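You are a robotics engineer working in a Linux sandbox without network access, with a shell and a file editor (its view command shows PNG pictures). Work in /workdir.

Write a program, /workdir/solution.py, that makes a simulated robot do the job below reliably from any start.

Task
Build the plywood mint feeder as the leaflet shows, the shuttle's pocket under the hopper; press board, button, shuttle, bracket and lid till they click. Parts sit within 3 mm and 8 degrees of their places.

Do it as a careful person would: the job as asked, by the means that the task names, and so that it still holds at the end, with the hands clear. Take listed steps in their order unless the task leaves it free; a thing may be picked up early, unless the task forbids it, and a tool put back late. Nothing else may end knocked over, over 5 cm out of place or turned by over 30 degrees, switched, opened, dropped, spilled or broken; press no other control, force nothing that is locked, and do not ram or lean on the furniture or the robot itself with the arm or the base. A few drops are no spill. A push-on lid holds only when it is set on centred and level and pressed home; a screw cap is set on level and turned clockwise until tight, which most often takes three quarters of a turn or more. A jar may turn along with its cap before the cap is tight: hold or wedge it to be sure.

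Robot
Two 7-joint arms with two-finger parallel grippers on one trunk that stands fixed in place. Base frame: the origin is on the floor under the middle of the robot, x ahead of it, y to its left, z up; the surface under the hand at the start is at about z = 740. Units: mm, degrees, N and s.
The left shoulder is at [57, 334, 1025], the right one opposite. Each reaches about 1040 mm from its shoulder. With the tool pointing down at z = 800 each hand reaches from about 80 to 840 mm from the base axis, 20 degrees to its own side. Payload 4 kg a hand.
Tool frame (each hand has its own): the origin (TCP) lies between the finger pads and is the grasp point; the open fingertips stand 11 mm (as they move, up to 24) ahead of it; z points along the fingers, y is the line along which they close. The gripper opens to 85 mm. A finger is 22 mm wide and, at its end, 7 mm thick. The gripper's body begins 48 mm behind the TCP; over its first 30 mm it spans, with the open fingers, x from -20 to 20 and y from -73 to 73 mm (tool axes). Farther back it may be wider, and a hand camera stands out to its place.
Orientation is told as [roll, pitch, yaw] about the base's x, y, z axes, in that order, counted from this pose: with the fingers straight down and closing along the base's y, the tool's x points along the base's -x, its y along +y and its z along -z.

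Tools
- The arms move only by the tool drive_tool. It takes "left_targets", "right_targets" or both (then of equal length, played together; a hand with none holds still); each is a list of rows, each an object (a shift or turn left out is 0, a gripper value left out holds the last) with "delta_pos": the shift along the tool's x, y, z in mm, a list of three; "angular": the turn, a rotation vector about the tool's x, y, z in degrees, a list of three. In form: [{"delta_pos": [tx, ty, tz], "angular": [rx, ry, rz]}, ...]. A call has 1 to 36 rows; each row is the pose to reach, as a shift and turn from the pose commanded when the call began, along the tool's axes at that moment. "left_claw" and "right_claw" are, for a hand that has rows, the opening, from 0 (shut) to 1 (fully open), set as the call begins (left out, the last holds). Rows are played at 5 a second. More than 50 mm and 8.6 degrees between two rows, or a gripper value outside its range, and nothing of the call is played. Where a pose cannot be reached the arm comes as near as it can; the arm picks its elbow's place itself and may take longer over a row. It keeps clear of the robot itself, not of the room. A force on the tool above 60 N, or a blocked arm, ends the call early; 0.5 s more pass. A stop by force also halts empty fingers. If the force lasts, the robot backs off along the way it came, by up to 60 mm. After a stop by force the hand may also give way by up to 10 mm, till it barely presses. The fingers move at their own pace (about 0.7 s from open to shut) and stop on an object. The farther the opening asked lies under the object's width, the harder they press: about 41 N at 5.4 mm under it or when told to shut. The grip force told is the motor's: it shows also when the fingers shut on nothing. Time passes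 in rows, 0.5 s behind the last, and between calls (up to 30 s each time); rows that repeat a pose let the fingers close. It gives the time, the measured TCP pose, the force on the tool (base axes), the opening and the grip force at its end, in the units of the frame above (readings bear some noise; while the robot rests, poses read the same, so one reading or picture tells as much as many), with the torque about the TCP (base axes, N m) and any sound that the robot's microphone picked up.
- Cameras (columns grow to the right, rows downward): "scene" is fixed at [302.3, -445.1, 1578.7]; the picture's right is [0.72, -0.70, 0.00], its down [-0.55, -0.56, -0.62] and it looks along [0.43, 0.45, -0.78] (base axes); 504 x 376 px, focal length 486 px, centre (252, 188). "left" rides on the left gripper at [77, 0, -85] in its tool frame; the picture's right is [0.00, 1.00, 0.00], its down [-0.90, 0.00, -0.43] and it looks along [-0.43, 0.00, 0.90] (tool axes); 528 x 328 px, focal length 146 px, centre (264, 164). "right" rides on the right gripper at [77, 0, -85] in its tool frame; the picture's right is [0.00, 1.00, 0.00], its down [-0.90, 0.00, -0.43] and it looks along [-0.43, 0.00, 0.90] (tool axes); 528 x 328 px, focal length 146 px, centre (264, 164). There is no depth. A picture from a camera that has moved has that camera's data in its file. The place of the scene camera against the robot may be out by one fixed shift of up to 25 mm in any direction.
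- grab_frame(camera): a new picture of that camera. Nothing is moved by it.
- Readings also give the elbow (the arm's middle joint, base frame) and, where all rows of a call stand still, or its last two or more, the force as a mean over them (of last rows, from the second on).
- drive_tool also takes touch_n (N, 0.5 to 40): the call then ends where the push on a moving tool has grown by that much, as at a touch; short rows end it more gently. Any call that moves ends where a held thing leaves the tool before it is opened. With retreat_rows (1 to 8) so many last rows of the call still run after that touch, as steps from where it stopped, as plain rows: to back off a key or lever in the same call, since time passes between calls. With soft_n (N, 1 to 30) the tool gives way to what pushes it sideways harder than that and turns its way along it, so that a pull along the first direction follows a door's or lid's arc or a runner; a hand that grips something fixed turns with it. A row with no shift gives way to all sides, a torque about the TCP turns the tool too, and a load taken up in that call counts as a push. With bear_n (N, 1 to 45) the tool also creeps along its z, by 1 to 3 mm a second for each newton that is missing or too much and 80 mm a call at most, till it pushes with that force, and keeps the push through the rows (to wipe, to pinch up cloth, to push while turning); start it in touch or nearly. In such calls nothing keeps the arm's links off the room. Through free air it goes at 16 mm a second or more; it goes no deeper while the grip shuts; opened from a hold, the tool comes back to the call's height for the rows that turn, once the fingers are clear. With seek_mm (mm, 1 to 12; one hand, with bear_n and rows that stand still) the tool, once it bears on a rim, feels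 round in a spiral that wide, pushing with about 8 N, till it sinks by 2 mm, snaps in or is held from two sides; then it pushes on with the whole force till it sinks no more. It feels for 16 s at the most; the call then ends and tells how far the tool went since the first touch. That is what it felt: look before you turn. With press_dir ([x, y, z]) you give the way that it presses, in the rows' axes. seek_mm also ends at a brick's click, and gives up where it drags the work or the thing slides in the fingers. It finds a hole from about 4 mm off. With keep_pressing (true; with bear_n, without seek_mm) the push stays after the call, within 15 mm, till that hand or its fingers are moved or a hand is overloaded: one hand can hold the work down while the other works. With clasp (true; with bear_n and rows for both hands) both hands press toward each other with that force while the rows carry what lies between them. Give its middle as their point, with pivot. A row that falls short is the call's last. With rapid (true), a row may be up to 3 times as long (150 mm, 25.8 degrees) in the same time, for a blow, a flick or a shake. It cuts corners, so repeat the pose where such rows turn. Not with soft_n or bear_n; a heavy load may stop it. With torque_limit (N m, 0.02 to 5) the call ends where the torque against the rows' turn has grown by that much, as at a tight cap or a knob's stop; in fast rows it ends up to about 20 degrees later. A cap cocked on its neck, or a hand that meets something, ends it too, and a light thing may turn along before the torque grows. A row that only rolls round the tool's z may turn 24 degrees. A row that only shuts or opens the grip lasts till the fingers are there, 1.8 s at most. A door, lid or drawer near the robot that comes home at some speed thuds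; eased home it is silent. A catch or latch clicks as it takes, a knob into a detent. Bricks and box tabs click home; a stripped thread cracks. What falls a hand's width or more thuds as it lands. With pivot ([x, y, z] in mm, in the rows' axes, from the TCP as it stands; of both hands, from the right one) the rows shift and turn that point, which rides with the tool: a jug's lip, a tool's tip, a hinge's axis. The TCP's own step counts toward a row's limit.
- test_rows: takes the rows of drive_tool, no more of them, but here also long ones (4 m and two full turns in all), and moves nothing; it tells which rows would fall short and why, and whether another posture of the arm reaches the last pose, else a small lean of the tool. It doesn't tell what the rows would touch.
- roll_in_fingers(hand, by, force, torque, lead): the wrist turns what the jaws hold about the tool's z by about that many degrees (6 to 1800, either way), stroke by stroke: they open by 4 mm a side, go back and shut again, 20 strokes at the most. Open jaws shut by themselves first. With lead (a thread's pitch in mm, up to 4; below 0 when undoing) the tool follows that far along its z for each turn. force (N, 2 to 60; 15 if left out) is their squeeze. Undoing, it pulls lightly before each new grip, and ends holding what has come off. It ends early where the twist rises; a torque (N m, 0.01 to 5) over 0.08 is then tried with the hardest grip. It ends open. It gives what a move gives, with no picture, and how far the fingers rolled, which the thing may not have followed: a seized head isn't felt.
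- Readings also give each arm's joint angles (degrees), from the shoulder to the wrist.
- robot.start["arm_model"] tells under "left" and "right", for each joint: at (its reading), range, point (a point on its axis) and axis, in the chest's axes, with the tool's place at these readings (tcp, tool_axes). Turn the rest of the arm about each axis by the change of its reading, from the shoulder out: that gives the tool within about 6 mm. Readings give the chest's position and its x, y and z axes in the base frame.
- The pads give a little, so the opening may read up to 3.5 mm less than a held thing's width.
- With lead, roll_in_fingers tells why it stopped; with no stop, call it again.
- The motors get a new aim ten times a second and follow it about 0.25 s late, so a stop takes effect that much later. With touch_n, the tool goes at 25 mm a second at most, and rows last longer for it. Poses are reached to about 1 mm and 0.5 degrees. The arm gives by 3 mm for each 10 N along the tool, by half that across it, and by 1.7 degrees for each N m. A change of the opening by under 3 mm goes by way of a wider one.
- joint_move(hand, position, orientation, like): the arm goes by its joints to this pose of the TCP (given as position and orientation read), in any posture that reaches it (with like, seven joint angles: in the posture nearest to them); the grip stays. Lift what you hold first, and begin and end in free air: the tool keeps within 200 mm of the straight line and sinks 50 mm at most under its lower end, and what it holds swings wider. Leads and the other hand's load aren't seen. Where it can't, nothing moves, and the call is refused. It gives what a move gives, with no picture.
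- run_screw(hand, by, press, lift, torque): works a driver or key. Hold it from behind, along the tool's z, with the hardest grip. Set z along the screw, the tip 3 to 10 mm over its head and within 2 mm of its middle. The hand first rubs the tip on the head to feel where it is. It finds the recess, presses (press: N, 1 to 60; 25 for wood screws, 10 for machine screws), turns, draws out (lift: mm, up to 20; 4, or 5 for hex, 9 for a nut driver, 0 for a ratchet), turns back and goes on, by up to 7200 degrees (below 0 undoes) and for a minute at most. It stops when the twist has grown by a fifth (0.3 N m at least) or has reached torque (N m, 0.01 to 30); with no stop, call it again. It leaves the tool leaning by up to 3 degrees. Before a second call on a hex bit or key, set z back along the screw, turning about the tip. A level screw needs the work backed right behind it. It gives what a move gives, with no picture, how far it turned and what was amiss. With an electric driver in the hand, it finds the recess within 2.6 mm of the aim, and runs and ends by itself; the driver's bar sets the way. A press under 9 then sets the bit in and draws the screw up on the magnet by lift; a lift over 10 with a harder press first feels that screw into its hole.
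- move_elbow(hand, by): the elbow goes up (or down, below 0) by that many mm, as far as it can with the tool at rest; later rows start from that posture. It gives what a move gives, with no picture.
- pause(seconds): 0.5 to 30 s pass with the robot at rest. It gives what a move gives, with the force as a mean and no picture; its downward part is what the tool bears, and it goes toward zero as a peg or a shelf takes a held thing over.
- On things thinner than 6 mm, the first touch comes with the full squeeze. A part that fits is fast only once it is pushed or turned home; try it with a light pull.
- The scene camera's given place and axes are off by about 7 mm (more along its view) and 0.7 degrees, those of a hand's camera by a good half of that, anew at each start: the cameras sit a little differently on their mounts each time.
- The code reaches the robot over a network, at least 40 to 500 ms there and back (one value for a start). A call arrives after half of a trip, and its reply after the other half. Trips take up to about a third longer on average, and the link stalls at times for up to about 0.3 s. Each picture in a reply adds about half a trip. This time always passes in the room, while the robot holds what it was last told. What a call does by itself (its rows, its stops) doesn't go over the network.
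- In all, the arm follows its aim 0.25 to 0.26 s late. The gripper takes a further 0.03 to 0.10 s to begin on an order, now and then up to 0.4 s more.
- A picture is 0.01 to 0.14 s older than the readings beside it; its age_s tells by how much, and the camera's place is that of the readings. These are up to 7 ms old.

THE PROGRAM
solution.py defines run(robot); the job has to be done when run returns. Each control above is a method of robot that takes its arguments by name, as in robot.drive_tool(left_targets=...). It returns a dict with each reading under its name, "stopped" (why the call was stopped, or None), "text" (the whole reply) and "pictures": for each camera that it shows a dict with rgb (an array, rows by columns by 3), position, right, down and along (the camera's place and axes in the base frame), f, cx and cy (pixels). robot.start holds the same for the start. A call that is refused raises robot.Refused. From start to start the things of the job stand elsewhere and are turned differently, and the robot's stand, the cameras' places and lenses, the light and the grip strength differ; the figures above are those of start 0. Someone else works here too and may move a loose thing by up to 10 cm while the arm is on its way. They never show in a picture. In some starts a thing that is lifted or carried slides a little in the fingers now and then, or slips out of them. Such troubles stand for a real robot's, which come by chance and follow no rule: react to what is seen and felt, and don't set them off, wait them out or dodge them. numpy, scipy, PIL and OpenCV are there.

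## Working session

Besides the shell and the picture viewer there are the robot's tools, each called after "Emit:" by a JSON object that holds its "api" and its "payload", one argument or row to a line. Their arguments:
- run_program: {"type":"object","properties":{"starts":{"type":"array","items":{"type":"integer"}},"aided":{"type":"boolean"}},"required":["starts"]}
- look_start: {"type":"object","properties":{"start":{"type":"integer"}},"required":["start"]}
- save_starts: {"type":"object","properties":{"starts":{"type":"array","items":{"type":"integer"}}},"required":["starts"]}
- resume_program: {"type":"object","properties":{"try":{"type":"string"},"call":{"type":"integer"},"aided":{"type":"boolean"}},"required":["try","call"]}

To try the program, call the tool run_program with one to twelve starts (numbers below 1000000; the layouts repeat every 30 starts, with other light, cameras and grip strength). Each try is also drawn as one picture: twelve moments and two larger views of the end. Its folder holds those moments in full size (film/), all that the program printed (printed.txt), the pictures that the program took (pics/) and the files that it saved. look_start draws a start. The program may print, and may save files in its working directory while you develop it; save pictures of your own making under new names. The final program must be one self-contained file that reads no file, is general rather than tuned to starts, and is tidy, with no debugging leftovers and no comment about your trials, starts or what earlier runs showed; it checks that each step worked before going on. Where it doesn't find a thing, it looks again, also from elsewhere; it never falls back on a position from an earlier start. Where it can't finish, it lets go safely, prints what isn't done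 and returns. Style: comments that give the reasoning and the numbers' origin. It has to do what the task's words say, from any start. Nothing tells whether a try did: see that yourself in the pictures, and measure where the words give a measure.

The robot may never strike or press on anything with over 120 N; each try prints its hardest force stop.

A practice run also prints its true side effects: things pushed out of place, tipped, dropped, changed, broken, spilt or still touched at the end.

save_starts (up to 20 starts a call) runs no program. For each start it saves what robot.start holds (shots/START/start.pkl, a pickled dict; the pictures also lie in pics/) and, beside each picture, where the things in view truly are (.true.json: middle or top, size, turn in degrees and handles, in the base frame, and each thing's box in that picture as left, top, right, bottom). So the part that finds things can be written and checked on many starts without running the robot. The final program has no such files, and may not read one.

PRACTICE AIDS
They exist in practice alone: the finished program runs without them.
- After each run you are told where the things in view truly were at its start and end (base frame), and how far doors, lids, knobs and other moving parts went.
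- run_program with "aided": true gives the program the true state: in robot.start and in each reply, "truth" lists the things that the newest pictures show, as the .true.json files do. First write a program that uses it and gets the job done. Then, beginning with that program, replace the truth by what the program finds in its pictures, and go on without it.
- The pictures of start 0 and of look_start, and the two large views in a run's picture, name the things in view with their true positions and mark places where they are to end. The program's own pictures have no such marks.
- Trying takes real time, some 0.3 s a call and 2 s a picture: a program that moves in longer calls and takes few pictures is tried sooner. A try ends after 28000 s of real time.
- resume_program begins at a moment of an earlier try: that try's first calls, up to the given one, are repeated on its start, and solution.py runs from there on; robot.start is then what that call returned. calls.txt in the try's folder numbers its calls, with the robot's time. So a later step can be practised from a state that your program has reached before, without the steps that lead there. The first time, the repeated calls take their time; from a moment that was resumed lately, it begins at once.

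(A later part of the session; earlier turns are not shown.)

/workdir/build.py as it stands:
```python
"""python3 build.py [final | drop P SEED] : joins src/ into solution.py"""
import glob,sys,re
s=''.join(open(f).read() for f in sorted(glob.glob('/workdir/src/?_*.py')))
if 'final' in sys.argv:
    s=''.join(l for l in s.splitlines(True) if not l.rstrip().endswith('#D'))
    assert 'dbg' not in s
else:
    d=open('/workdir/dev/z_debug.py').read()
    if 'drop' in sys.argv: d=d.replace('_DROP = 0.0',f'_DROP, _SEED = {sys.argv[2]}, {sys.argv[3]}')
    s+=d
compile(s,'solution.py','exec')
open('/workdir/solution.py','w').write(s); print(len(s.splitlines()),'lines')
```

```bash
cd /workdir && python3 - <<'EOF'
import cv2, numpy as np
fs=[f'runs/033_start24/pics/{n}_right.png' for n in (221,231,233,238)]+[f'runs/033_start23/pics/{n}_right.png' for n in (227,238,240,245)]
ims=[]
for f in fs:
    im=cv2.resize(cv2.imread(f),None,fx=1.5,fy=1.5,interpolation=cv2.INTER_CUBIC); cv2.putText(im,f[9:16]+' '+f[-13:-4],(5,22),0,0.7,(0,255,255),2); ims.append(im)
cv2.imwrite('/tmp/deck.png',np.vstack([np.hstack(ims[i:i+2]) for i in range(0,8,2)]))
EOF
grep -n "^DECK" -B3 -A16 solution.py; sed -n '/^def tip_reach/,/^def hand_shape/p' solution.py; sed -n '/^class Pinch/,/^class Kind/p' solution.py
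```

```text
383-    # It can't stand on its tab, but does in the rack, whose slots end 4 mm over the mat.
384-    rests=[shift(z=3) @ turn(y=90), shift(z=4)])
385-
386:DECK = Kind("deck", Shape(
387-    block(176, 58, 0, 6, WOOD, radius=5, side=BURNT,
388-          holes=[block(6.6, 20.6, 0, 6, x=-76), block(6.6, 20.6, 0, 6, x=76),
389-                 rod(12.5, 0, 6, x=-22, y=-4), rod(7, 0, 6, y=19)]),
390-    *[rod(2.9, 6, 14, WOOD, 58, y, side=BURNT) for y in (5, -13)]),
391-    WOOD, pinches=[Pinch((x, 0, 3), Y_LINE, 58, 5, FAIR if x else GOOD) for x in (0, -20, 20, -45, 45)],
392-    # It may lie on its 12 mm stand, or hang off it with an end or with a long side.
393-    rests=[np.eye(4), shift(z=12), shift(z=9) @ turn(y=6), shift(z=9) @ turn(y=-6),
394-           shift(z=10) @ turn(x=19), shift(z=10) @ turn(x=-19)])
395-
396-SHUTTLE = Kind("shuttle", Shape(
397-    Solid(outline_round(arc(15.3, -148, -54, 9, 22, -23), arc(47.3, -46.3, 34.4, 14),
398-                        arc(7.8, 115, 210, 8)), 0, 4.8, WHITE, holes=[rod(11.7, 0, 4.8, x=22, y=-23)]),
399-    rod(7.4, 4.8, 17.6, WHITE)),
400-    WHITE, pinches=[Pinch((0, 0, 12), None, 15, 5.5)])
401-
402-BRACKET = Kind("bracket", Shape(
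def tip_reach(opening):
    """How far the fingertips stand ahead of the TCP: 11 mm open and 24 shut, on a 57 mm link."""
    return math.sqrt(57.15 ** 2 - (opening / 2 - 5.5) ** 2) - 32.6


@functools.lru_cache(None)
def hand_shape(opening):
class Pinch:
    """Where the pads may close on a part: the middle between them, the line and the width.

    The fingertips go `depth` past the middle. With no line, any line across the part's z will do.
    A `thin` wall is squeezed with about half of the full force.
    """

    def __init__(self, middle, line, width, depth, cost=GOOD, thin=False):
        self.middle, self.width, self.depth = np.array(middle, float), width, depth
        self.line = None if line is None else np.array(line, float)
        self.cost, self.thin = cost, thin


class Kind:
```

View /tmp/deck.png

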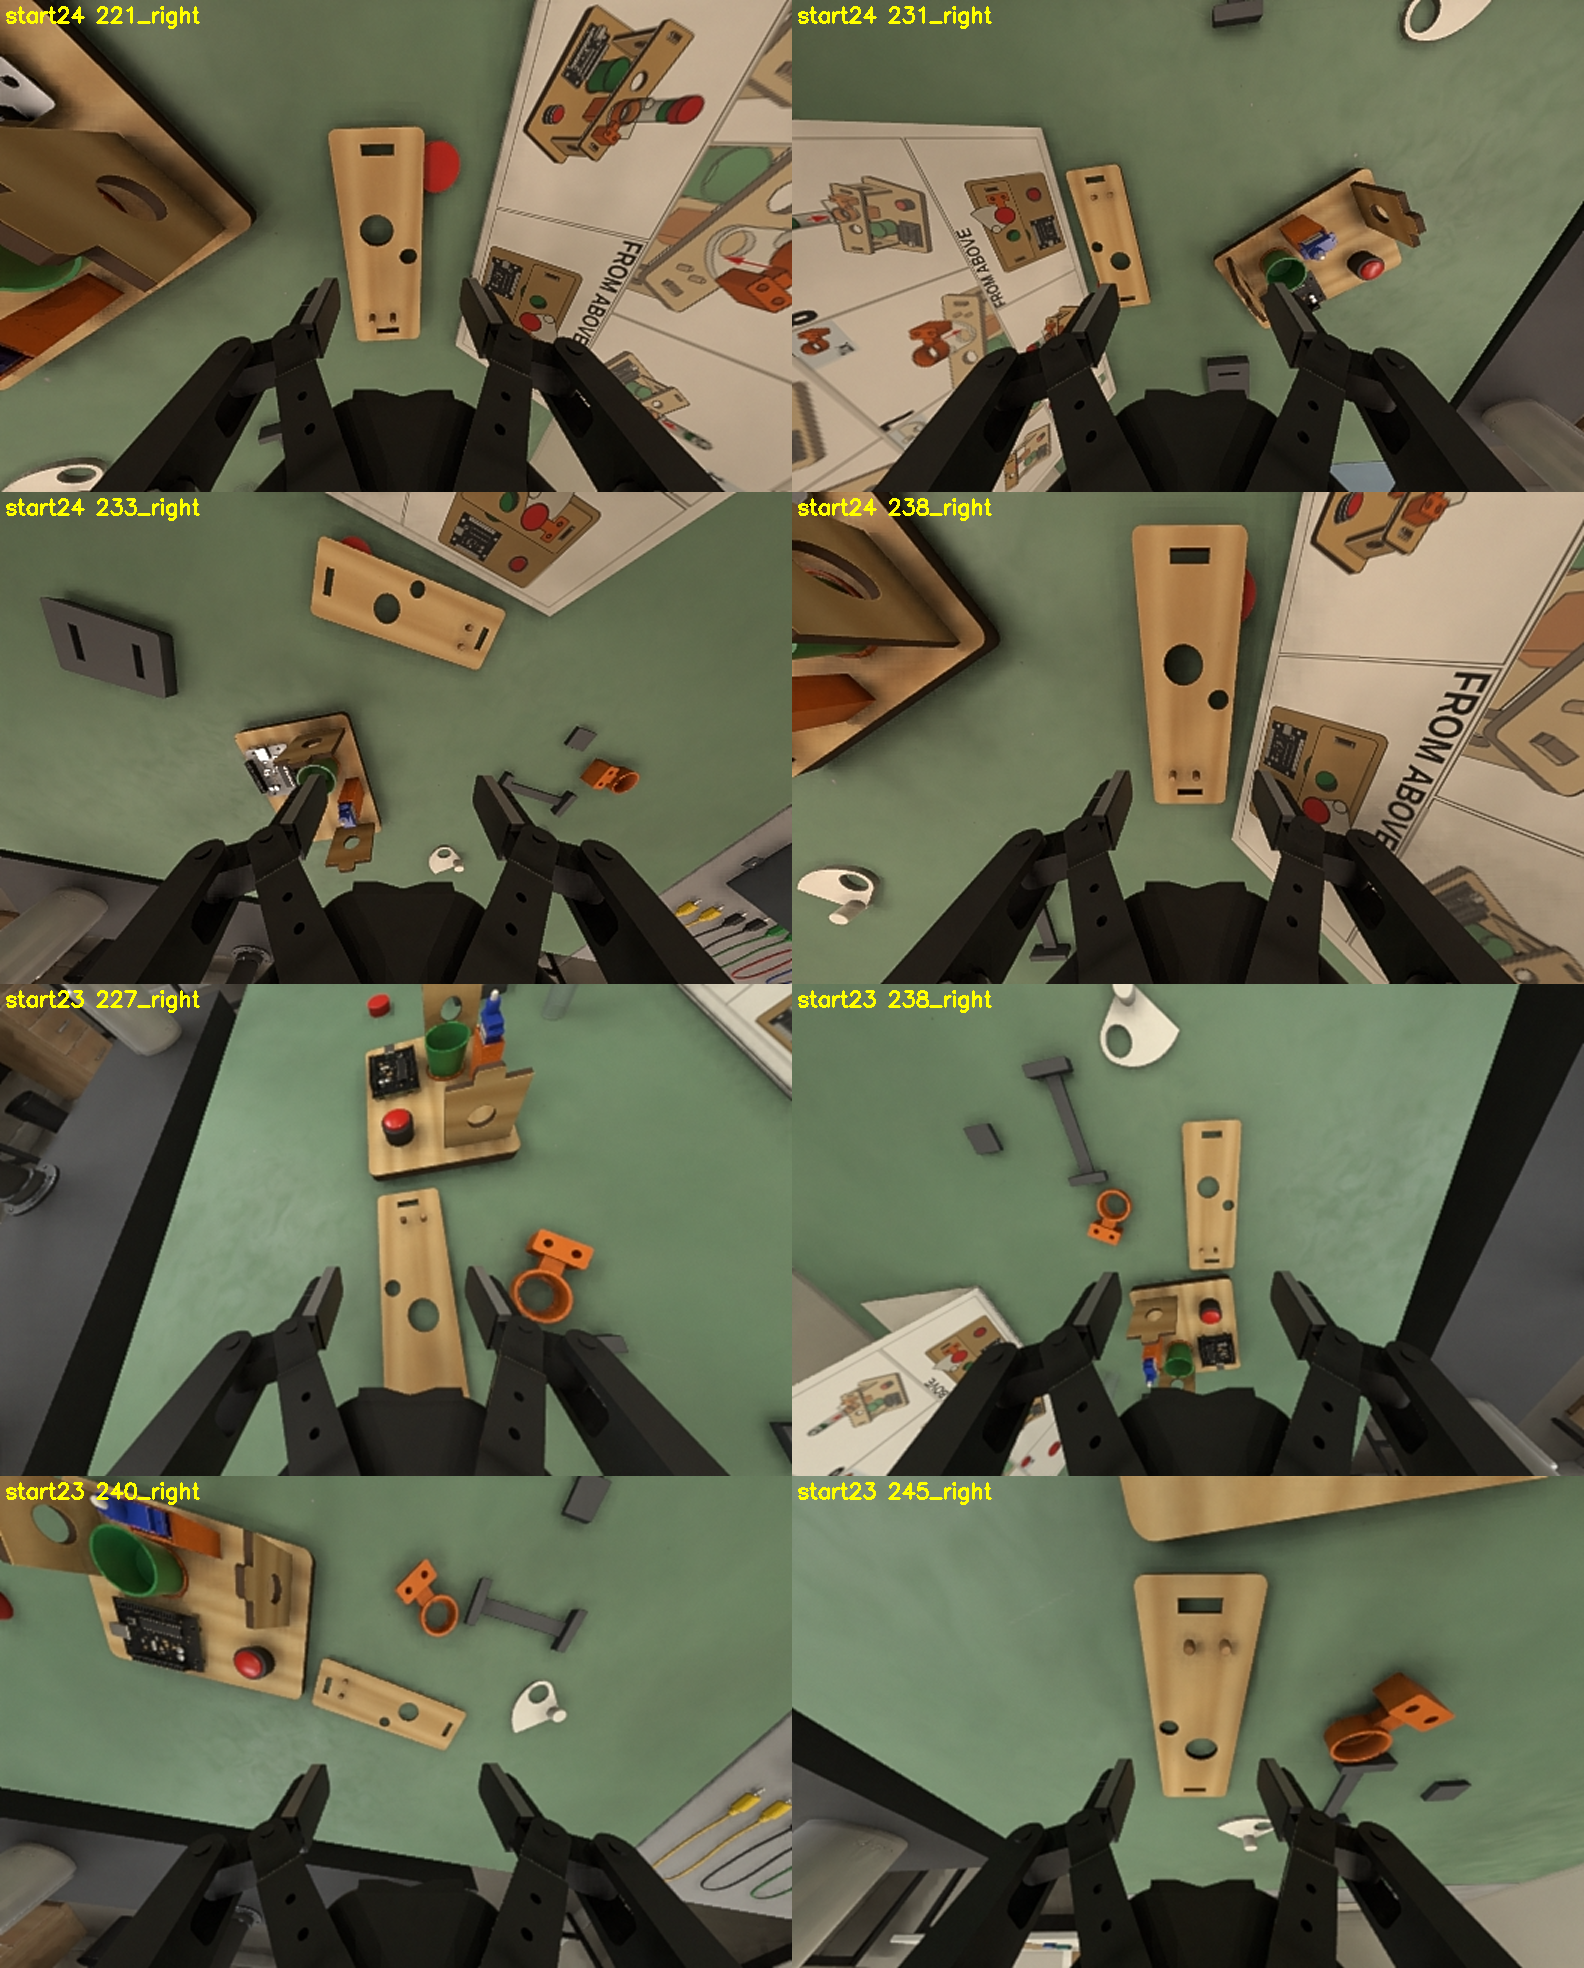

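```bash
cd /workdir && python3 build.py
```

```text
2553 lines
```

Emit:
{"api": "run_program", "payload": {
  "starts": [24,23],
  "aided": true
}}

```text
start 24: the program ran to its end; ended at 801 s after 352 calls; force stops 0; side effects: none; picture: runs/034_start24/film.png
truly, at the start (base frame, mm): feeder base middle [540.0, -89.0, 769.0], turned -112.0 degrees; micro servo middle [487.0, 86.0, 757.0], turned -29.0 degrees; catch cup middle [691.0, 182.0, 755.0], turned -136.0 degrees; feeder wall middle [600.0, 195.0, 783.0], turned -90.0 degrees; feeder wall middle [600.0, 140.0, 783.0], turned -90.0 degrees; feeder deck middle [693.0, -110.0, 753.0], turned -89.0 degrees; hopper tube middle [518.0, -406.0, 782.0], turned -50.0 degrees; feeder controller board middle [405.0, 86.0, 745.0], turned -110.0 degrees; feed button middle [558.0, -268.0, 751.0], turned -122.0 degrees; mint shuttle middle [410.0, -293.0, 749.0], turned 116.0 degrees; hopper bracket middle [641.0, -427.0, 748.0], turned 91.0 degrees; hopper lid middle [733.0, -46.0, 746.0], turned 18.0 degrees
truly, at the end (base frame, mm): feeder base middle [499.0, -59.0, 769.0], turned -150.0 degrees; feeder wall middle [582.0, -51.0, 783.0], turned -150.0 degrees; feeder wall middle [451.0, -126.0, 783.0], turned -150.0 degrees; feeder deck middle [517.0, -88.0, 820.0], turned -150.0 degrees; hopper tube middle [495.0, -96.0, 870.0], turned -6.0 degrees; feeder controller board middle [515.0, -9.0, 764.0], turned -150.0 degrees; feed button middle [436.0, -54.0, 768.0], turned -92.0 degrees; mint shuttle middle [506.0, -111.0, 829.0], turned -149.0 degrees; hopper bracket middle [484.0, -102.0, 829.0], turned -150.0 degrees; hopper lid middle [495.0, -96.0, 910.0], turned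 21.0 degrees
Trying again: the fingers did not close on the deck.
The feeder is built.

start 23: the program ran to its end; ended at 714 s after 342 calls; force stops 0; side effects: none; picture: runs/034_start23/film.png
truly, at the start (base frame, mm): feeder base middle [639.0, -46.0, 769.0], turned -88.0 degrees; micro servo middle [661.0, 93.0, 757.0], turned -57.0 degrees; catch cup middle [451.0, -2.0, 755.0], turned -28.0 degrees; feeder wall middle [650.0, 245.0, 783.0], turned -90.0 degrees; feeder wall middle [650.0, 190.0, 783.0], turned -90.0 degrees; feeder deck middle [521.0, -200.0, 754.0], turned 91.0 degrees; hopper tube middle [721.0, 102.0, 782.0], turned -133.0 degrees; feeder controller board middle [478.0, -234.0, 745.0], turned 97.0 degrees; feed button middle [759.0, -244.0, 751.0], turned 113.0 degrees; mint shuttle middle [546.0, -365.0, 749.0], turned 107.0 degrees; hopper bracket middle [617.0, -205.0, 748.0], turned 56.0 degrees; hopper lid middle [510.0, 211.0, 746.0], turned 115.0 degrees; feeder leaflet middle [936.0, 79.0, 873.0], turned -90.0 degrees
truly, at the end (base frame, mm): feeder base middle [560.0, 0.0, 769.0], turned -90.0 degrees; feeder wall middle [595.0, 76.0, 783.0], turned -90.0 degrees; yellow banana plug middle [492.0, -745.0, 746.0], turned -90.0 degrees
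Trying again: the fingers did not close on the deck.
The feeder is built.
```

```bash
cd /workdir && cp dev/final_033.py solution.py && for s in 24 23; do echo == $s; grep -n "deck\|reply\|miss\|opening\|way out\|take board" runs/034_start$s/log.txt | grep -v "inspect\|FINAL" | cut -c1-250 | head -30; done
```

```text
== 24
2:[103/41] found deck 0.90
7:[103/41] found deck stand 0.49
23:(v5)[176/62] take board right tilt 0/0 pinch 0.0 w 54 cost 0.9 off [-0.4 -0.6 -0.7]
76:(v33)(v34)[450/196] confirm deck [0.91, 0.72] moved [0.6 0.1] False <T [-0.2  0.  -0.4] y-1 t13/13>
77:(v35)[457/200] take deck right tilt 2/15 pinch 5.4 w 58 cost 7.1 off [ 0.4 -0.1 -0. ]
78:[459/201]     reply right {'right_claw': 0.0} F [0.6 0.4 0.8] {'stopped': 'stopped in row 1 (right hand): the held thing left the tool; the commanded pose is now the measured one', 'stopped in row 1 (right hand)': 'the held thing left the tool; th
79:[459/201]   opening 0.0 for 58.37708854897912
80:[461/202] TROUBLE the fingers did not close on the deck
81:[484/211] find again deck 0.65 (array([ 720.3, -104.9,  747.8]), -79, 7) <T [-0.7 -0.6  0.3] y-0 t7/7>
82:(v36)(v37)(v38)[519/213] confirm deck [0.86, 0.82, 0.75] moved [0.4 1.3] False <T [-0.7  0.   0.5] y-0 t7/7>
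83:(v39)[524/215] take deck right tilt 58/62 pinch 5.3 w 59 cost 9.9 off [-0.3  0.3  0.8]
84:[526/217]   grip taken deck o 59.3 f 25.1 0.77 | 0.89 [ 1.1 -1.1 -0.7] [-0.9 -1.2  0.2] <T [ 0.4 -0.2  0.4] y-1 t7/7>
85:(v40)[534/221]   grip hover deck o 59.3 f 24.7 0.88 | 0.89 [-0.   0.   0.1] [ 0. -0. -0.] | 0.89 [-0.6  0.   0.5] [ 0.   0.4 -0. ] <T [ 0.1 -0.8  0.3] y-1 t1/0>
86:(v41)[540/223] set down deck lean 0 off [-0.3  0.5  1.3] force [-0.1 -1.2  3.9]
87:[543/226] confirm deck [0.9, 0.83, 0.76] moved [0.5 0.9] False <T [-0.2 -0.2 -0. ] y-1 t0/1>
88:(v42)[549/228] confirm deck [0.92, 0.71, 0.8] moved [0.3 0.7] False <T [ 0.  -0.2 -0.2] y-0 t0/0>
89:(v43)[554/231] take deck right tilt 0/0 pinch 1.5 w 58 cost 2.5 off [0.6 0.7 0.2]
90:[556/233]   grip taken deck o 58.0 f 25.1 0.52 | 0.91 [ 0.  -0.8 -0.1] [-0.4  0.1 -0.4] <T [ 0.2 -0.5  0.1] y1 t0/0>
91:(v44)[564/236]   grip hover deck o 58.0 f 24.8 0.89 | 0.90 [-0.  -0.  -0.2] [ 0. -0. -0.] | 0.89 [-0.  -0.  -0.1] [ 0.  -0.2 -0. ] <T [ 0.2 -0.9 -0.2] y1 t0/1>
96:[578/244]   seated deck 0.91 misfit 0.26 [-0.1  0.7  0.4] [-0.4  0.2  0.1] <T [ 0.3 -0.3 -0.4] y-0 t0/0> <T [ 0.7 -0.8  0. ] y-0 t0/0>
== 23
2:[75/39] found deck 0.88
7:[75/39] found deck stand 0.50
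23:(v5)[164/61] take board right tilt 0/0 pinch 4.9 w 47 cost 5.9 off [ 1.3 -0.6 -0.2]
25:(v6)[166/63]   way out [-16.4   0.    0. ]
30:(v9)[191/78] take board right tilt 0/0 pinch 0.0 w 54 cost 0.9 off [ 0.3  0.9 -0.1]
83:(v37)(v38)[412/195] confirm deck [0.71, 0.48] moved [ 2.3 10.8] False <T [ 0.4  0.6 -5.9] y-0 t0/3>
84:(v39)[417/198] take deck right tilt 48/45 pinch 4.3 w 58 cost 7.2 off [0.  0.5 1.4]
85:[419/199]     reply right {'right_claw': 0.0} F [-0.5  0.6  1.7] {'stopped': 'stopped in row 1 (right hand): the held thing left the tool; the commanded pose is now the measured one', 'stopped in row 1 (right hand)': 'the held thing left the tool;
86:[419/199]   opening 22.6 for 58.4760941241169
87:[420/200] TROUBLE the fingers did not close on the deck
88:[442/209] find again deck 0.89 (array([ 541.1, -196.2,  740.2]), 96, 0) <T [-0.   0.2 -0.2] y0 t0/0>
89:(v40)(v41)(v42)[467/212] confirm deck [0.89, 0.69, 0.77] moved [0.2 0.3] False <T [ 0.1  0.2 -0.2] y0 t0/0>
90:(v43)[471/214] take deck right tilt 0/0 pinch 0.0 w 58 cost 0.9 off [-0.1  0.9  0. ]
91:[472/216]   grip taken deck o 58.2 f 21.7 0.83 | 0.89 [-0.3  0.3 -0. ] [ 0.3  0.1 -0. ] <T [-0.5 -0.3  0.2] y0 t0/0>
92:(v44)[481/220]   grip hover deck o 58.2 f 22.5 0.86 | 0.86 [ 0.  0. -0.] [ 0. -0. -0.] | 0.86 [ 0.  0. -0.] [ 0. -0. -0.] <T [-0.2  0.6  1. ] y0 t0/0>
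97:[496/230]   seated deck 0.89 misfit 0.23 [0.3 0.6 0.4] [ 0.6 -0.1  0. ] <T [ 0.4  0.5 -0.4] y0 t0/1> <T [0.9 0.2 0. ] y0 t0/0>
137:[682/326]     miss left [ 0.4  1.  -7.7] 0.5 {}
138:[690/330]     miss right [-1.   0.  -8.2] 0.7 {}
```

```bash
cd /workdir && cat > solution.py <<'EOF'
def run(robot):
    print(robot.start["stopped"])
    print("\n".join(l for l in robot.start["text"].split("\n") if not l.startswith(("left", "chest")))[:1200])
EOF
```

```text
(no output)
```

Emit:
{"api": "resume_program", "payload": {
  "try": "033_start24",
  "call": 190,
  "aided": true
}}

```text
start 24: the program ran to its end; ended at 448 s after 0 calls; force stops 1, the hardest at 60 N; side effects: mf deck is still touched; picture: runs/035_start24/film.png
truly, at the start (base frame, mm): feeder base middle [540.0, -89.0, 769.0], turned -112.0 degrees; micro servo middle [487.0, 86.0, 757.0], turned -29.0 degrees; catch cup middle [691.0, 182.0, 755.0], turned -136.0 degrees; feeder wall middle [600.0, 195.0, 783.0], turned -90.0 degrees; feeder wall middle [600.0, 140.0, 783.0], turned -90.0 degrees; feeder deck middle [693.0, -110.0, 753.0], turned -89.0 degrees; hopper tube middle [518.0, -406.0, 782.0], turned -50.0 degrees; feeder controller board middle [405.0, 86.0, 745.0], turned -110.0 degrees; feed button middle [558.0, -268.0, 751.0], turned -122.0 degrees; mint shuttle middle [410.0, -293.0, 749.0], turned 116.0 degrees; hopper bracket middle [641.0, -427.0, 748.0], turned 91.0 degrees; hopper lid middle [733.0, -46.0, 746.0], turned 18.0 degrees
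truly, at the end (base frame, mm): feeder base middle [498.0, -60.0, 769.0], turned -150.0 degrees; micro servo middle [519.0, -109.0, 807.0], turned -150.0 degrees; catch cup middle [536.0, -64.0, 770.0], turned -166.0 degrees; feeder wall middle [581.0, -52.0, 783.0], turned -150.0 degrees; feeder wall middle [449.0, -128.0, 783.0], turned -150.0 degrees; feeder deck middle [717.0, -106.0, 756.0], turned -86.0 degrees; hopper tube middle [518.0, -406.0, 782.0], turned -50.0 degrees; feeder controller board middle [513.0, -10.0, 764.0], turned -150.0 degrees; feed button middle [435.0, -55.0, 768.0], turned -92.0 degrees; mint shuttle middle [410.0, -293.0, 749.0], turned 116.0 degrees; hopper bracket middle [641.0, -427.0, 748.0], turned 91.0 degrees; hopper lid middle [737.0, -45.0, 746.0], turned 20.0 degrees; feeder leaflet middle [884.0, -34.0, 873.0], turned -94.0 degrees
stopped in row 1 (right hand): the force on the tool passed its limit at 60 N (the readings are from after the stop); the commanded pose is now the measured one
clock: 448.2
right_position: [689.8, -109.0, 772.1]
right_orientation: [15.5, -0.2, -90.5]
right_contact_force: [0.5, 0.1, -0.1]
right_mean force: [-0.31, -0.31, 3.1]
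right_ft_torque: [-0.02, 0.04, -0.02]
right_opening: 0.0
right_finger_force: 17.8
right_joint angles: [24.6, 54.9, 5.1, 73.7, 3.2, 37.2, 64.9]
right_elbow: [376.6, -190.4, 1267.9]
right joints allow a turn about the tool's z of: [280.0, -140.0]
stops so far: 1, the hardest at 60 N
stopped in row 1 (right hand): the force on the tool passed its limit at 60 N (the readings are from after the stop); the commanded pose is now the measured one
```

```bash
cd /workdir && cp dev/final_033.py solution.py && md5sum solution.py
```

```text
12961186bf74ae8a3f66471fa42ecd43  solution.py
```

Emit:
{"api": "run_program", "payload": {
  "starts": [350,351,353,354,357,359,4202,4205,4213,4216],
  "aided": false
}}

```text
start 350: the program ran to its end; ended at 614 s after 308 calls; force stops 0; side effects: none; picture: runs/036_start350/film.png
truly, at the start (base frame, mm): feeder base middle [647.0, -47.0, 769.0], turned -97.0 degrees; micro servo middle [518.0, 163.0, 757.0], turned -136.0 degrees; catch cup middle [559.0, 294.0, 755.0], turned -103.0 degrees; feeder wall middle [650.0, 245.0, 783.0], turned -90.0 degrees; feeder wall middle [650.0, 190.0, 783.0], turned -90.0 degrees; feeder deck middle [513.0, -18.0, 747.0], turned 88.0 degrees; hopper tube middle [506.0, -284.0, 782.0], turned -38.0 degrees; feeder controller board middle [675.0, 120.0, 745.0], turned 35.0 degrees; feed button middle [501.0, -347.0, 751.0], turned 177.0 degrees; mint shuttle middle [677.0, -234.0, 749.0], turned -154.0 degrees; hopper bracket middle [445.0, -197.0, 748.0], turned 152.0 degrees; hopper lid middle [592.0, -192.0, 746.0], turned 130.0 degrees
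truly, at the end (base frame, mm): feeder base middle [381.0, -1.0, 769.0], turned -91.0 degrees; feeder wall middle [415.0, 74.0, 783.0], turned -91.0 degrees; feeder wall middle [414.0, -78.0, 783.0], turned -91.0 degrees; feeder deck middle [414.0, -1.0, 820.0], turned -91.0 degrees; hopper tube middle [410.0, -23.0, 870.0], turned -10.0 degrees; feeder controller board middle [345.0, 38.0, 764.0], turned -90.0 degrees; feed button middle [344.0, -53.0, 768.0], turned -138.0 degrees; mint shuttle middle [428.0, -22.0, 829.0], turned -91.0 degrees; hopper bracket middle [410.0, -37.0, 829.0], turned -91.0 degrees; hopper lid middle [410.0, -23.0, 910.0], turned 160.0 degrees; yellow banana plug middle [492.0, -745.0, 746.0], turned -90.0 degrees
The feeder is built.

start 351: the program ran to its end; ended at 900 s after 395 calls; force stops 0; side effects: none; picture: runs/036_start351/film.png
truly, at the start (base frame, mm): feeder base middle [375.0, 31.0, 769.0], turned 4.0 degrees; micro servo middle [706.0, 185.0, 757.0], turned -58.0 degrees; catch cup middle [387.0, 190.0, 755.0], turned 168.0 degrees; feeder wall middle [600.0, 245.0, 783.0], turned -90.0 degrees; feeder wall middle [600.0, 190.0, 783.0], turned -90.0 degrees; feeder deck middle [629.0, -140.0, 747.0], turned 179.0 degrees; hopper tube middle [610.0, 4.0, 782.0], turned -54.0 degrees; feeder controller board middle [710.0, -4.0, 745.0], turned 90.0 degrees; feed button middle [409.0, -266.0, 751.0], turned -95.0 degrees; mint shuttle middle [456.0, -137.0, 749.0], turned 0.0 degrees; hopper bracket middle [717.0, -233.0, 748.0], turned -145.0 degrees; hopper lid middle [557.0, -197.0, 746.0], turned -176.0 degrees
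truly, at the end (base frame, mm): feeder base middle [375.0, 30.0, 769.0], turned 5.0 degrees; catch cup middle [342.0, 50.0, 770.0], turned 128.0 degrees; feeder wall middle [296.0, 58.0, 783.0], turned -175.0 degrees; feeder wall middle [448.0, 70.0, 783.0], turned -175.0 degrees; feeder deck middle [372.0, 64.0, 820.0], turned 5.0 degrees; hopper tube middle [395.0, 61.0, 870.0], turned -67.0 degrees; feeder controller board middle [339.0, -9.0, 764.0], turned 4.0 degrees; feed button middle [430.0, -1.0, 768.0], turned -32.0 degrees; mint shuttle middle [390.0, 80.0, 829.0], turned 5.0 degrees; hopper bracket middle [407.0, 63.0, 829.0], turned 5.0 degrees; hopper lid middle [395.0, 61.0, 910.0], turned -144.0 degrees; yellow banana plug middle [442.0, -745.0, 746.0], turned -90.0 degrees
Trying again: the part left the fingers.
Trying again: stopped in row 3 (right hand): the held thing left the tool; the commanded pose is now the measured one.
Trying again: the fingers did not close on the deck.
Trying again: the fingers did not close on the deck.
Trying again: the lid is not where it was.
The feeder is built.

start 353: the program ran to its end; ended at 1155 s after 465 calls; force stops 0; side effects: none; picture: runs/036_start353/film.png
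truly, at the start (base frame, mm): feeder base middle [639.0, -46.0, 769.0], turned -88.0 degrees; micro servo middle [661.0, 93.0, 757.0], turned -57.0 degrees; catch cup middle [451.0, -3.0, 755.0], turned -28.0 degrees; feeder wall middle [650.0, 245.0, 783.0], turned -90.0 degrees; feeder wall middle [650.0, 190.0, 783.0], turned -90.0 degrees; feeder deck middle [521.0, -200.0, 754.0], turned 91.0 degrees; hopper tube middle [721.0, 102.0, 782.0], turned -133.0 degrees; feeder controller board middle [477.0, -234.0, 745.0], turned 97.0 degrees; feed button middle [759.0, -244.0, 751.0], turned 113.0 degrees; mint shuttle middle [546.0, -365.0, 749.0], turned 107.0 degrees; hopper bracket middle [617.0, -205.0, 748.0], turned 56.0 degrees; hopper lid middle [511.0, 211.0, 746.0], turned 115.0 degrees
truly, at the end (base frame, mm): feeder base middle [561.0, -1.0, 769.0], turned -90.0 degrees; feeder wall middle [595.0, 75.0, 783.0], turned -90.0 degrees; feeder wall middle [595.0, -77.0, 783.0], turned -90.0 degrees; feeder deck middle [595.0, -1.0, 820.0], turned -90.0 degrees; hopper tube middle [591.0, -23.0, 870.0], turned -143.0 degrees; feeder controller board middle [525.0, 38.0, 764.0], turned -90.0 degrees; feed button middle [525.0, -53.0, 768.0], turned 172.0 degrees; mint shuttle middle [608.0, -21.0, 829.0], turned -92.0 degrees; hopper bracket middle [591.0, -36.0, 829.0], turned -90.0 degrees; hopper lid middle [591.0, -23.0, 910.0], turned 160.0 degrees; yellow banana plug middle [492.0, -745.0, 746.0], turned -90.0 degrees
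Trying again: the board is not between the pads as it should be.
Trying again: the board is not where it was.
Trying again: the fingers did not close on the deck.
Trying again: the tube does not look right in its place.
The feeder is built.

start 354: the program ran to its end; ended at 1000 s after 447 calls; force stops 0; side effects: none; picture: runs/036_start354/film.png
truly, at the start (base frame, mm): feeder base middle [540.0, -89.0, 769.0], turned -112.0 degrees; micro servo middle [487.0, 86.0, 757.0], turned -29.0 degrees; catch cup middle [691.0, 182.0, 755.0], turned -136.0 degrees; feeder wall middle [600.0, 195.0, 783.0], turned -90.0 degrees; feeder wall middle [600.0, 140.0, 783.0], turned -90.0 degrees; feeder deck middle [693.0, -110.0, 753.0], turned -89.0 degrees; hopper tube middle [518.0, -406.0, 782.0], turned -50.0 degrees; feeder controller board middle [405.0, 86.0, 745.0], turned -110.0 degrees; feed button middle [558.0, -268.0, 751.0], turned -122.0 degrees; mint shuttle middle [410.0, -293.0, 749.0], turned 116.0 degrees; hopper bracket middle [641.0, -427.0, 748.0], turned 91.0 degrees; hopper lid middle [733.0, -46.0, 746.0], turned 18.0 degrees; feeder leaflet middle [884.0, -34.0, 873.0], turned -94.0 degrees
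truly, at the end (base frame, mm): feeder base middle [500.0, -60.0, 769.0], turned -150.0 degrees; catch cup middle [538.0, -64.0, 770.0], turned -167.0 degrees; feeder wall middle [451.0, -127.0, 783.0], turned -150.0 degrees; feeder deck middle [517.0, -89.0, 820.0], turned -150.0 degrees; hopper tube middle [496.0, -96.0, 870.0], turned -7.0 degrees; feeder controller board middle [516.0, -9.0, 764.0], turned -151.0 degrees; feed button middle [437.0, -54.0, 768.0], turned -93.0 degrees; mint shuttle middle [507.0, -110.0, 829.0], turned -153.0 degrees; hopper bracket middle [485.0, -103.0, 829.0], turned -150.0 degrees; hopper lid middle [496.0, -96.0, 911.0], turned 29.0 degrees
Trying again: the part left the fingers.
Trying again: the board came out of place.
Trying again: the part left the fingers.
All parts are in their places, but not every click was heard.

start 357: the program ran to its end; ended at 1027 s after 448 calls; force stops 0; side effects: none; picture: runs/036_start357/film.png
truly, at the start (base frame, mm): feeder base middle [665.0, -37.0, 769.0], turned -23.0 degrees; micro servo middle [398.0, 52.0, 757.0], turned -41.0 degrees; catch cup middle [474.0, -54.0, 755.0], turned -54.0 degrees; feeder wall middle [600.0, 195.0, 783.0], turned -90.0 degrees; feeder wall middle [600.0, 140.0, 783.0], turned -90.0 degrees; feeder deck middle [523.0, -449.0, 754.0], turned -155.0 degrees; hopper tube middle [714.0, -201.0, 782.0], turned -168.0 degrees; feeder controller board middle [726.0, 207.0, 745.0], turned -157.0 degrees; feed button middle [403.0, -22.0, 751.0], turned -75.0 degrees; mint shuttle middle [613.0, -223.0, 749.0], turned -43.0 degrees; hopper bracket middle [725.0, -286.0, 748.0], turned 180.0 degrees; hopper lid middle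 [519.0, -249.0, 746.0], turned 80.0 degrees
truly, at the end (base frame, mm): feeder base middle [598.0, -20.0, 769.0], turned 91.0 degrees; micro servo middle [545.0, -16.0, 807.0], turned 91.0 degrees; catch cup middle [576.0, -51.0, 770.0], turned -53.0 degrees; feeder wall middle [565.0, -97.0, 783.0], turned -89.0 degrees; feeder wall middle [563.0, 55.0, 783.0], turned -89.0 degrees; feeder deck middle [565.0, -21.0, 820.0], turned 91.0 degrees; feeder controller board middle [635.0, -58.0, 764.0], turned 91.0 degrees; feed button middle [633.0, 32.0, 768.0], turned -83.0 degrees; mint shuttle middle [551.0, -1.0, 829.0], turned 89.0 degrees; hopper lid middle [568.0, 1.0, 910.0], turned 97.0 degrees
Trying again: the part left the fingers.
Trying again: the part left the fingers.
Trying again: the part left the fingers.
The feeder is built.

start 359: the program ran to its end; ended at 709 s after 350 calls; force stops 0; side effects: none; picture: runs/036_start359/film.png
truly, at the start (base frame, mm): feeder base middle [702.0, 52.0, 769.0], turned -88.0 degrees; micro servo middle [566.0, -53.0, 757.0], turned -85.0 degrees; catch cup middle [440.0, 118.0, 755.0], turned 150.0 degrees; feeder wall middle [700.0, 295.0, 783.0], turned -90.0 degrees; feeder wall middle [700.0, 240.0, 783.0], turned -90.0 degrees; feeder deck middle [680.0, -255.0, 759.0], turned -90.0 degrees; hopper tube middle [484.0, 6.0, 782.0], turned -38.0 degrees; feeder controller board middle [802.0, 324.0, 745.0], turned -151.0 degrees; feed button middle [709.0, -118.0, 751.0], turned 1.0 degrees; mint shuttle middle [550.0, 88.0, 749.0], turned 58.0 degrees; hopper bracket middle [797.0, -128.0, 748.0], turned -126.0 degrees; hopper lid middle [369.0, -196.0, 746.0],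 turned -169.0 degrees
truly, at the end (base frame, mm): feeder base middle [441.0, -119.0, 769.0], turned -29.0 degrees; catch cup middle [425.0, -85.0, 770.0], turned 136.0 degrees; feeder wall middle [392.0, -52.0, 783.0], turned 151.0 degrees; feeder wall middle [525.0, -127.0, 783.0], turned 150.0 degrees; feeder deck middle [459.0, -90.0, 820.0], turned -30.0 degrees; hopper tube middle [475.0, -104.0, 870.0], turned -51.0 degrees; feeder controller board middle [390.0, -132.0, 764.0], turned -30.0 degrees; feed button middle [469.0, -176.0, 768.0], turned 2.0 degrees; mint shuttle middle [483.0, -88.0, 829.0], turned -28.0 degrees; hopper lid middle [475.0, -104.0, 910.0], turned -169.0 degrees; yellow banana plug middle [542.0, -695.0, 746.0], turned -90.0 degrees
The feeder is built.

start 4202: the program ran to its end; ended at 658 s after 361 calls; force stops 0; side effects: none; picture: runs/036_start4202/film.png
truly, at the start (base frame, mm): feeder base middle [625.0, 17.0, 769.0], turned -90.0 degrees; micro servo middle [476.0, 108.0, 757.0], turned 141.0 degrees; catch cup middle [452.0, 331.0, 755.0], turned -131.0 degrees; feeder wall middle [600.0, 345.0, 783.0], turned -90.0 degrees; feeder wall middle [600.0, 290.0, 783.0], turned -90.0 degrees; feeder deck middle [475.0, -288.0, 747.0], turned -160.0 degrees; hopper tube middle [685.0, 172.0, 782.0], turned 32.0 degrees; feeder controller board middle [463.0, 233.0, 745.0], turned -22.0 degrees; feed button middle [402.0, -112.0, 751.0], turned -168.0 degrees; mint shuttle middle [417.0, -20.0, 749.0], turned -16.0 degrees; hopper bracket middle [692.0, -308.0, 748.0], turned -62.0 degrees; hopper lid middle [655.0, -158.0, 746.0], turned 1.0 degrees; feeder leaflet middle [874.0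, 87.0, 873.0], turned -82.0 degrees
truly, at the end (base frame, mm): feeder base middle [539.0, -20.0, 769.0], turned -90.0 degrees; catch cup middle [561.0, 11.0, 770.0], turned -162.0 degrees; feeder wall middle [573.0, -96.0, 783.0], turned -90.0 degrees; feeder wall middle [574.0, 56.0, 783.0], turned -90.0 degrees; feeder deck middle [574.0, -20.0, 820.0], turned -90.0 degrees; hopper tube middle [570.0, -41.0, 870.0], turned -1.0 degrees; feeder controller board middle [503.0, 19.0, 764.0], turned -90.0 degrees; feed button middle [503.0, -72.0, 768.0], turned -166.0 degrees; mint shuttle middle [587.0, -39.0, 829.0], turned -90.0 degrees; hopper bracket middle [570.0, -55.0, 829.0], turned -91.0 degrees; hopper lid middle [570.0, -41.0, 910.0], turned 16.0 degrees; yellow banana plug middle [442.0, -645.0, 746.0], turned -90.0 degrees
Trying again: the shuttle is not where it was.
The feeder is built.

start 4205: the program ran to its end; ended at 959 s after 393 calls; force stops 0; side effects: none; picture: runs/036_start4205/film.png
truly, at the start (base frame, mm): feeder base middle [405.0, -81.0, 769.0], turned -172.0 degrees; micro servo middle [657.0, 149.0, 757.0], turned 91.0 degrees; catch cup middle [533.0, 77.0, 755.0], turned 64.0 degrees; feeder wall middle [600.0, 195.0, 783.0], turned -90.0 degrees; feeder wall middle [600.0, 140.0, 783.0], turned -90.0 degrees; feeder deck middle [633.0, -84.0, 747.0], turned -1.0 degrees; hopper tube middle [759.0, -370.0, 782.0], turned 25.0 degrees; feeder controller board middle [383.0, 86.0, 745.0], turned -127.0 degrees; feed button middle [642.0, -224.0, 751.0], turned 133.0 degrees; mint shuttle middle [395.0, -377.0, 749.0], turned -20.0 degrees; hopper bracket middle [472.0, -238.0, 748.0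], turned 38.0 degrees; hopper lid middle [332.0, -258.0, 746.0], turned -5.0 degrees
truly, at the end (base frame, mm): feeder base middle [404.0, -81.0, 769.0], turned -172.0 degrees; micro servo middle [405.0, -135.0, 807.0], turned -172.0 degrees; catch cup middle [438.0, -99.0, 770.0], turned 41.0 degrees; feeder wall middle [484.0, -105.0, 783.0], turned -172.0 degrees; feeder wall middle [333.0, -125.0, 783.0], turned -172.0 degrees; feeder deck middle [409.0, -115.0, 820.0], turned -172.0 degrees; hopper tube middle [386.0, -113.0, 870.0], turned 82.0 degrees; feeder controller board middle [438.0, -40.0, 764.0], turned -172.0 degrees; feed button middle [348.0, -53.0, 768.0], turned 171.0 degrees; mint shuttle middle [390.0, -132.0, 829.0], turned -172.0 degrees; hopper bracket middle [373.0, -115.0, 829.0], turned -171.0 degrees; hopper lid middle [386.0, -113.0, 910.0], turned 41.0 degrees
Trying again: the part left the fingers.
Trying again: the part left the fingers.
Trying again: the part left the fingers.
The feeder is built.

start 4213: the program ran to its end; ended at 699 s after 355 calls; force stops 0; side effects: none; picture: runs/036_start4213/film.png
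truly, at the start (base frame, mm): feeder base middle [588.0, 163.0, 769.0], turned 91.0 degrees; micro servo middle [720.0, 195.0, 757.0], turned 58.0 degrees; catch cup middle [346.0, -16.0, 755.0], turned 58.0 degrees; feeder wall middle [600.0, 345.0, 783.0], turned -90.0 degrees; feeder wall middle [600.0, 290.0, 783.0], turned -90.0 degrees; feeder deck middle [614.0, -241.0, 756.0], turned 95.0 degrees; hopper tube middle [379.0, -240.0, 782.0], turned 74.0 degrees; feeder controller board middle [429.0, 157.0, 745.0], turned -19.0 degrees; feed button middle [779.0, -251.0, 751.0], turned -115.0 degrees; mint shuttle middle [499.0, -207.0, 749.0], turned -123.0 degrees; hopper bracket middle [726.0, 59.0, 748.0], turned -129.0 degrees; hopper lid middle [458.0, 14.0, 746.0], turned 138.0 degrees; feeder leaflet middle [898.0, 174.0, 873.0], turned -91.0 degrees
truly, at the end (base frame, mm): feeder base middle [580.0, 0.0, 769.0], turned 90.0 degrees; catch cup middle [558.0, -31.0, 770.0], turned 43.0 degrees; feeder wall middle [546.0, 76.0, 783.0], turned -90.0 degrees; feeder wall middle [546.0, -76.0, 783.0], turned -90.0 degrees; feeder deck middle [546.0, 0.0, 820.0], turned 90.0 degrees; hopper tube middle [550.0, 21.0, 870.0], turned 30.0 degrees; feeder controller board middle [616.0, -39.0, 764.0], turned 91.0 degrees; feed button middle [616.0, 52.0, 768.0], turned -85.0 degrees; mint shuttle middle [532.0, 19.0, 829.0], turned 89.0 degrees; hopper bracket middle [550.0, 35.0, 829.0], turned 91.0 degrees; hopper lid middle [550.0, 21.0, 910.0], turned 153.0 degrees; yellow banana plug middle [442.0, -645.0, 746.0], turned -90.0 degrees
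Trying again: the shuttle is not where it was.
The feeder is built.

start 4216: the program ran to its end; ended at 834 s after 403 calls; force stops 0; side effects: none; picture: runs/036_start4216/film.png
truly, at the start (base frame, mm): feeder base middle [638.0, 63.0, 769.0], turned 161.0 degrees; micro servo middle [659.0, 252.0, 757.0], turned 119.0 degrees; catch cup middle [381.0, 207.0, 755.0], turned 96.0 degrees; feeder wall middle [600.0, 295.0, 783.0], turned -90.0 degrees; feeder wall middle [600.0, 240.0, 783.0], turned -90.0 degrees; feeder deck middle [677.0, -338.0, 751.0], turned -118.0 degrees; hopper tube middle [483.0, 74.0, 782.0], turned -94.0 degrees; feeder controller board middle [429.0, 291.0, 745.0], turned -94.0 degrees; feed button middle [439.0, 9.0, 751.0], turned 11.0 degrees; mint shuttle middle [407.0, -326.0, 749.0], turned 172.0 degrees; hopper bracket middle [417.0, -218.0, 748.0], turned 57.0 degrees; hopper lid middle [742.0, -178.0, 746.0], turned 112.0 degrees; feeder leaflet middle [889.0, -1.0, 873.0], turned -89.0 degrees
truly, at the end (base frame, mm): feeder base middle [601.0, -20.0, 769.0], turned 60.0 degrees; catch cup middle [567.0, -36.0, 770.0], turned 81.0 degrees; feeder wall middle [533.0, -68.0, 783.0], turned -120.0 degrees; feeder deck middle [572.0, -3.0, 820.0], turned 60.0 degrees; hopper tube middle [587.0, 14.0, 870.0], turned -92.0 degrees; feeder controller board middle [612.0, -71.0, 764.0], turned 59.0 degrees; feed button middle [658.0, 7.0, 768.0], turned 13.0 degrees; mint shuttle middle [570.0, 21.0, 829.0], turned 59.0 degrees; hopper bracket middle [593.0, 26.0, 829.0], turned 60.0 degrees; hopper lid middle [587.0, 14.0, 910.0], turned 142.0 degrees; yellow banana plug middle [442.0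, -695.0, 746.0], turned -90.0 degrees
Trying again: the part left the fingers.
Trying again: the part left the fingers.
The feeder is built.
```

```bash
cd /workdir && awk '{printf "%s:%d:%s ", $1,$2,substr($4,1,1)}' runs/036_start354/calls.txt | tr ' ' '\n' | tail -135 | tr '\n' ' '; echo; ls runs/036_start354/pics | grep png | sed 's/.png//; s/_right/r/; s/_left/l/' | tr '\n' ' '
```

```text
313:737:d 314:738:d 315:739:d 316:742:d 317:744:d 318:745:d 319:745:g 320:746:d 321:748:d 322:748:g 323:750:d 324:754:d 325:754:g 326:759:d 327:759:g 328:764:d 329:764:g 330:772:d 331:776:d 332:776:g 333:778:d 334:779:d 335:780:d 336:780:g 337:782:d 338:785:d 339:785:d 340:786:d 341:790:d 342:790:g 343:795:d 344:795:g 345:800:d 346:800:g 347:818:d 348:820:d 349:820:g 350:822:d 351:824:d 352:825:d 353:825:g 354:826:d 355:830:d 356:830:g 357:832:d 358:833:d 359:837:d 360:838:d 361:839:d 362:839:g 363:841:d 364:843:d 365:843:g 366:848:d 367:849:g 368:851:d 369:852:d 370:854:d 371:855:d 372:855:g 373:856:d 374:861:d 375:862:d 376:862:g 377:865:d 378:866:d 379:867:d 380:868:d 381:869:d 382:870:d 383:873:d 384:875:d 385:876:d 386:876:g 387:877:d 388:879:d 389:879:g 390:888:d 391:888:g 392:889:d 393:892:d 394:893:d 395:893:g 396:894:d 397:898:d 398:899:g 399:900:d 400:901:d 401:902:d 402:903:d 403:904:d 404:905:d 405:906:d 406:910:d 407:911:d 408:913:d 409:913:g 410:915:d 411:916:g 412:922:d 413:922:g 414:924:d 415:925:d 416:926:d 417:928:d 418:928:g 419:930:d 420:934:d 421:934:g 422:936:d 423:937:d 424:940:d 425:941:d 426:942:d 427:942:g 428:945:d 429:945:g 430:949:d 431:953:d 432:958:d 433:961:d 434:962:d 435:965:d 436:966:d 437:968:d 438:972:d 439:975:d 440:980:d 441:983:d 442:983:g 443:988:d 444:988:g 445:993:d 446:993:g 447:1000:d 
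000l 000r 000_scene 011l 013l 016l 018l 022r 025r 027r 030r 032r 035r 037r 040r 045l 048l 050l 053l 059r 064r 068r 074r 077r 082r 086r 098r 105r 108r 112r 116r 120r 126r 130r 136l 142l 145l 152l 155l 162r 169r 173r 180r 183r 189l 194l 197l 209l 212l 214l 219l 222l 227l 231l 238r 242r 246r 252r 254r 258r 265r 267r 269r 273r 275r 277r 280r 283r 285r 291l 293l 295l 297l 300l 303l 306r 308r 310r 312r 315r 317r 321r 323r 325r 329r 331r 333r 345r 350r 353r 361r 364r 368r 370r 372r 375r 379r 385r 388r 390r 393r 397r 400r 407r 410r 412r 417r 421r 431r 434r 437r 441r 444r 455r 457r 459r 464r 467r 474r 476r 489r 492r 494r 
```

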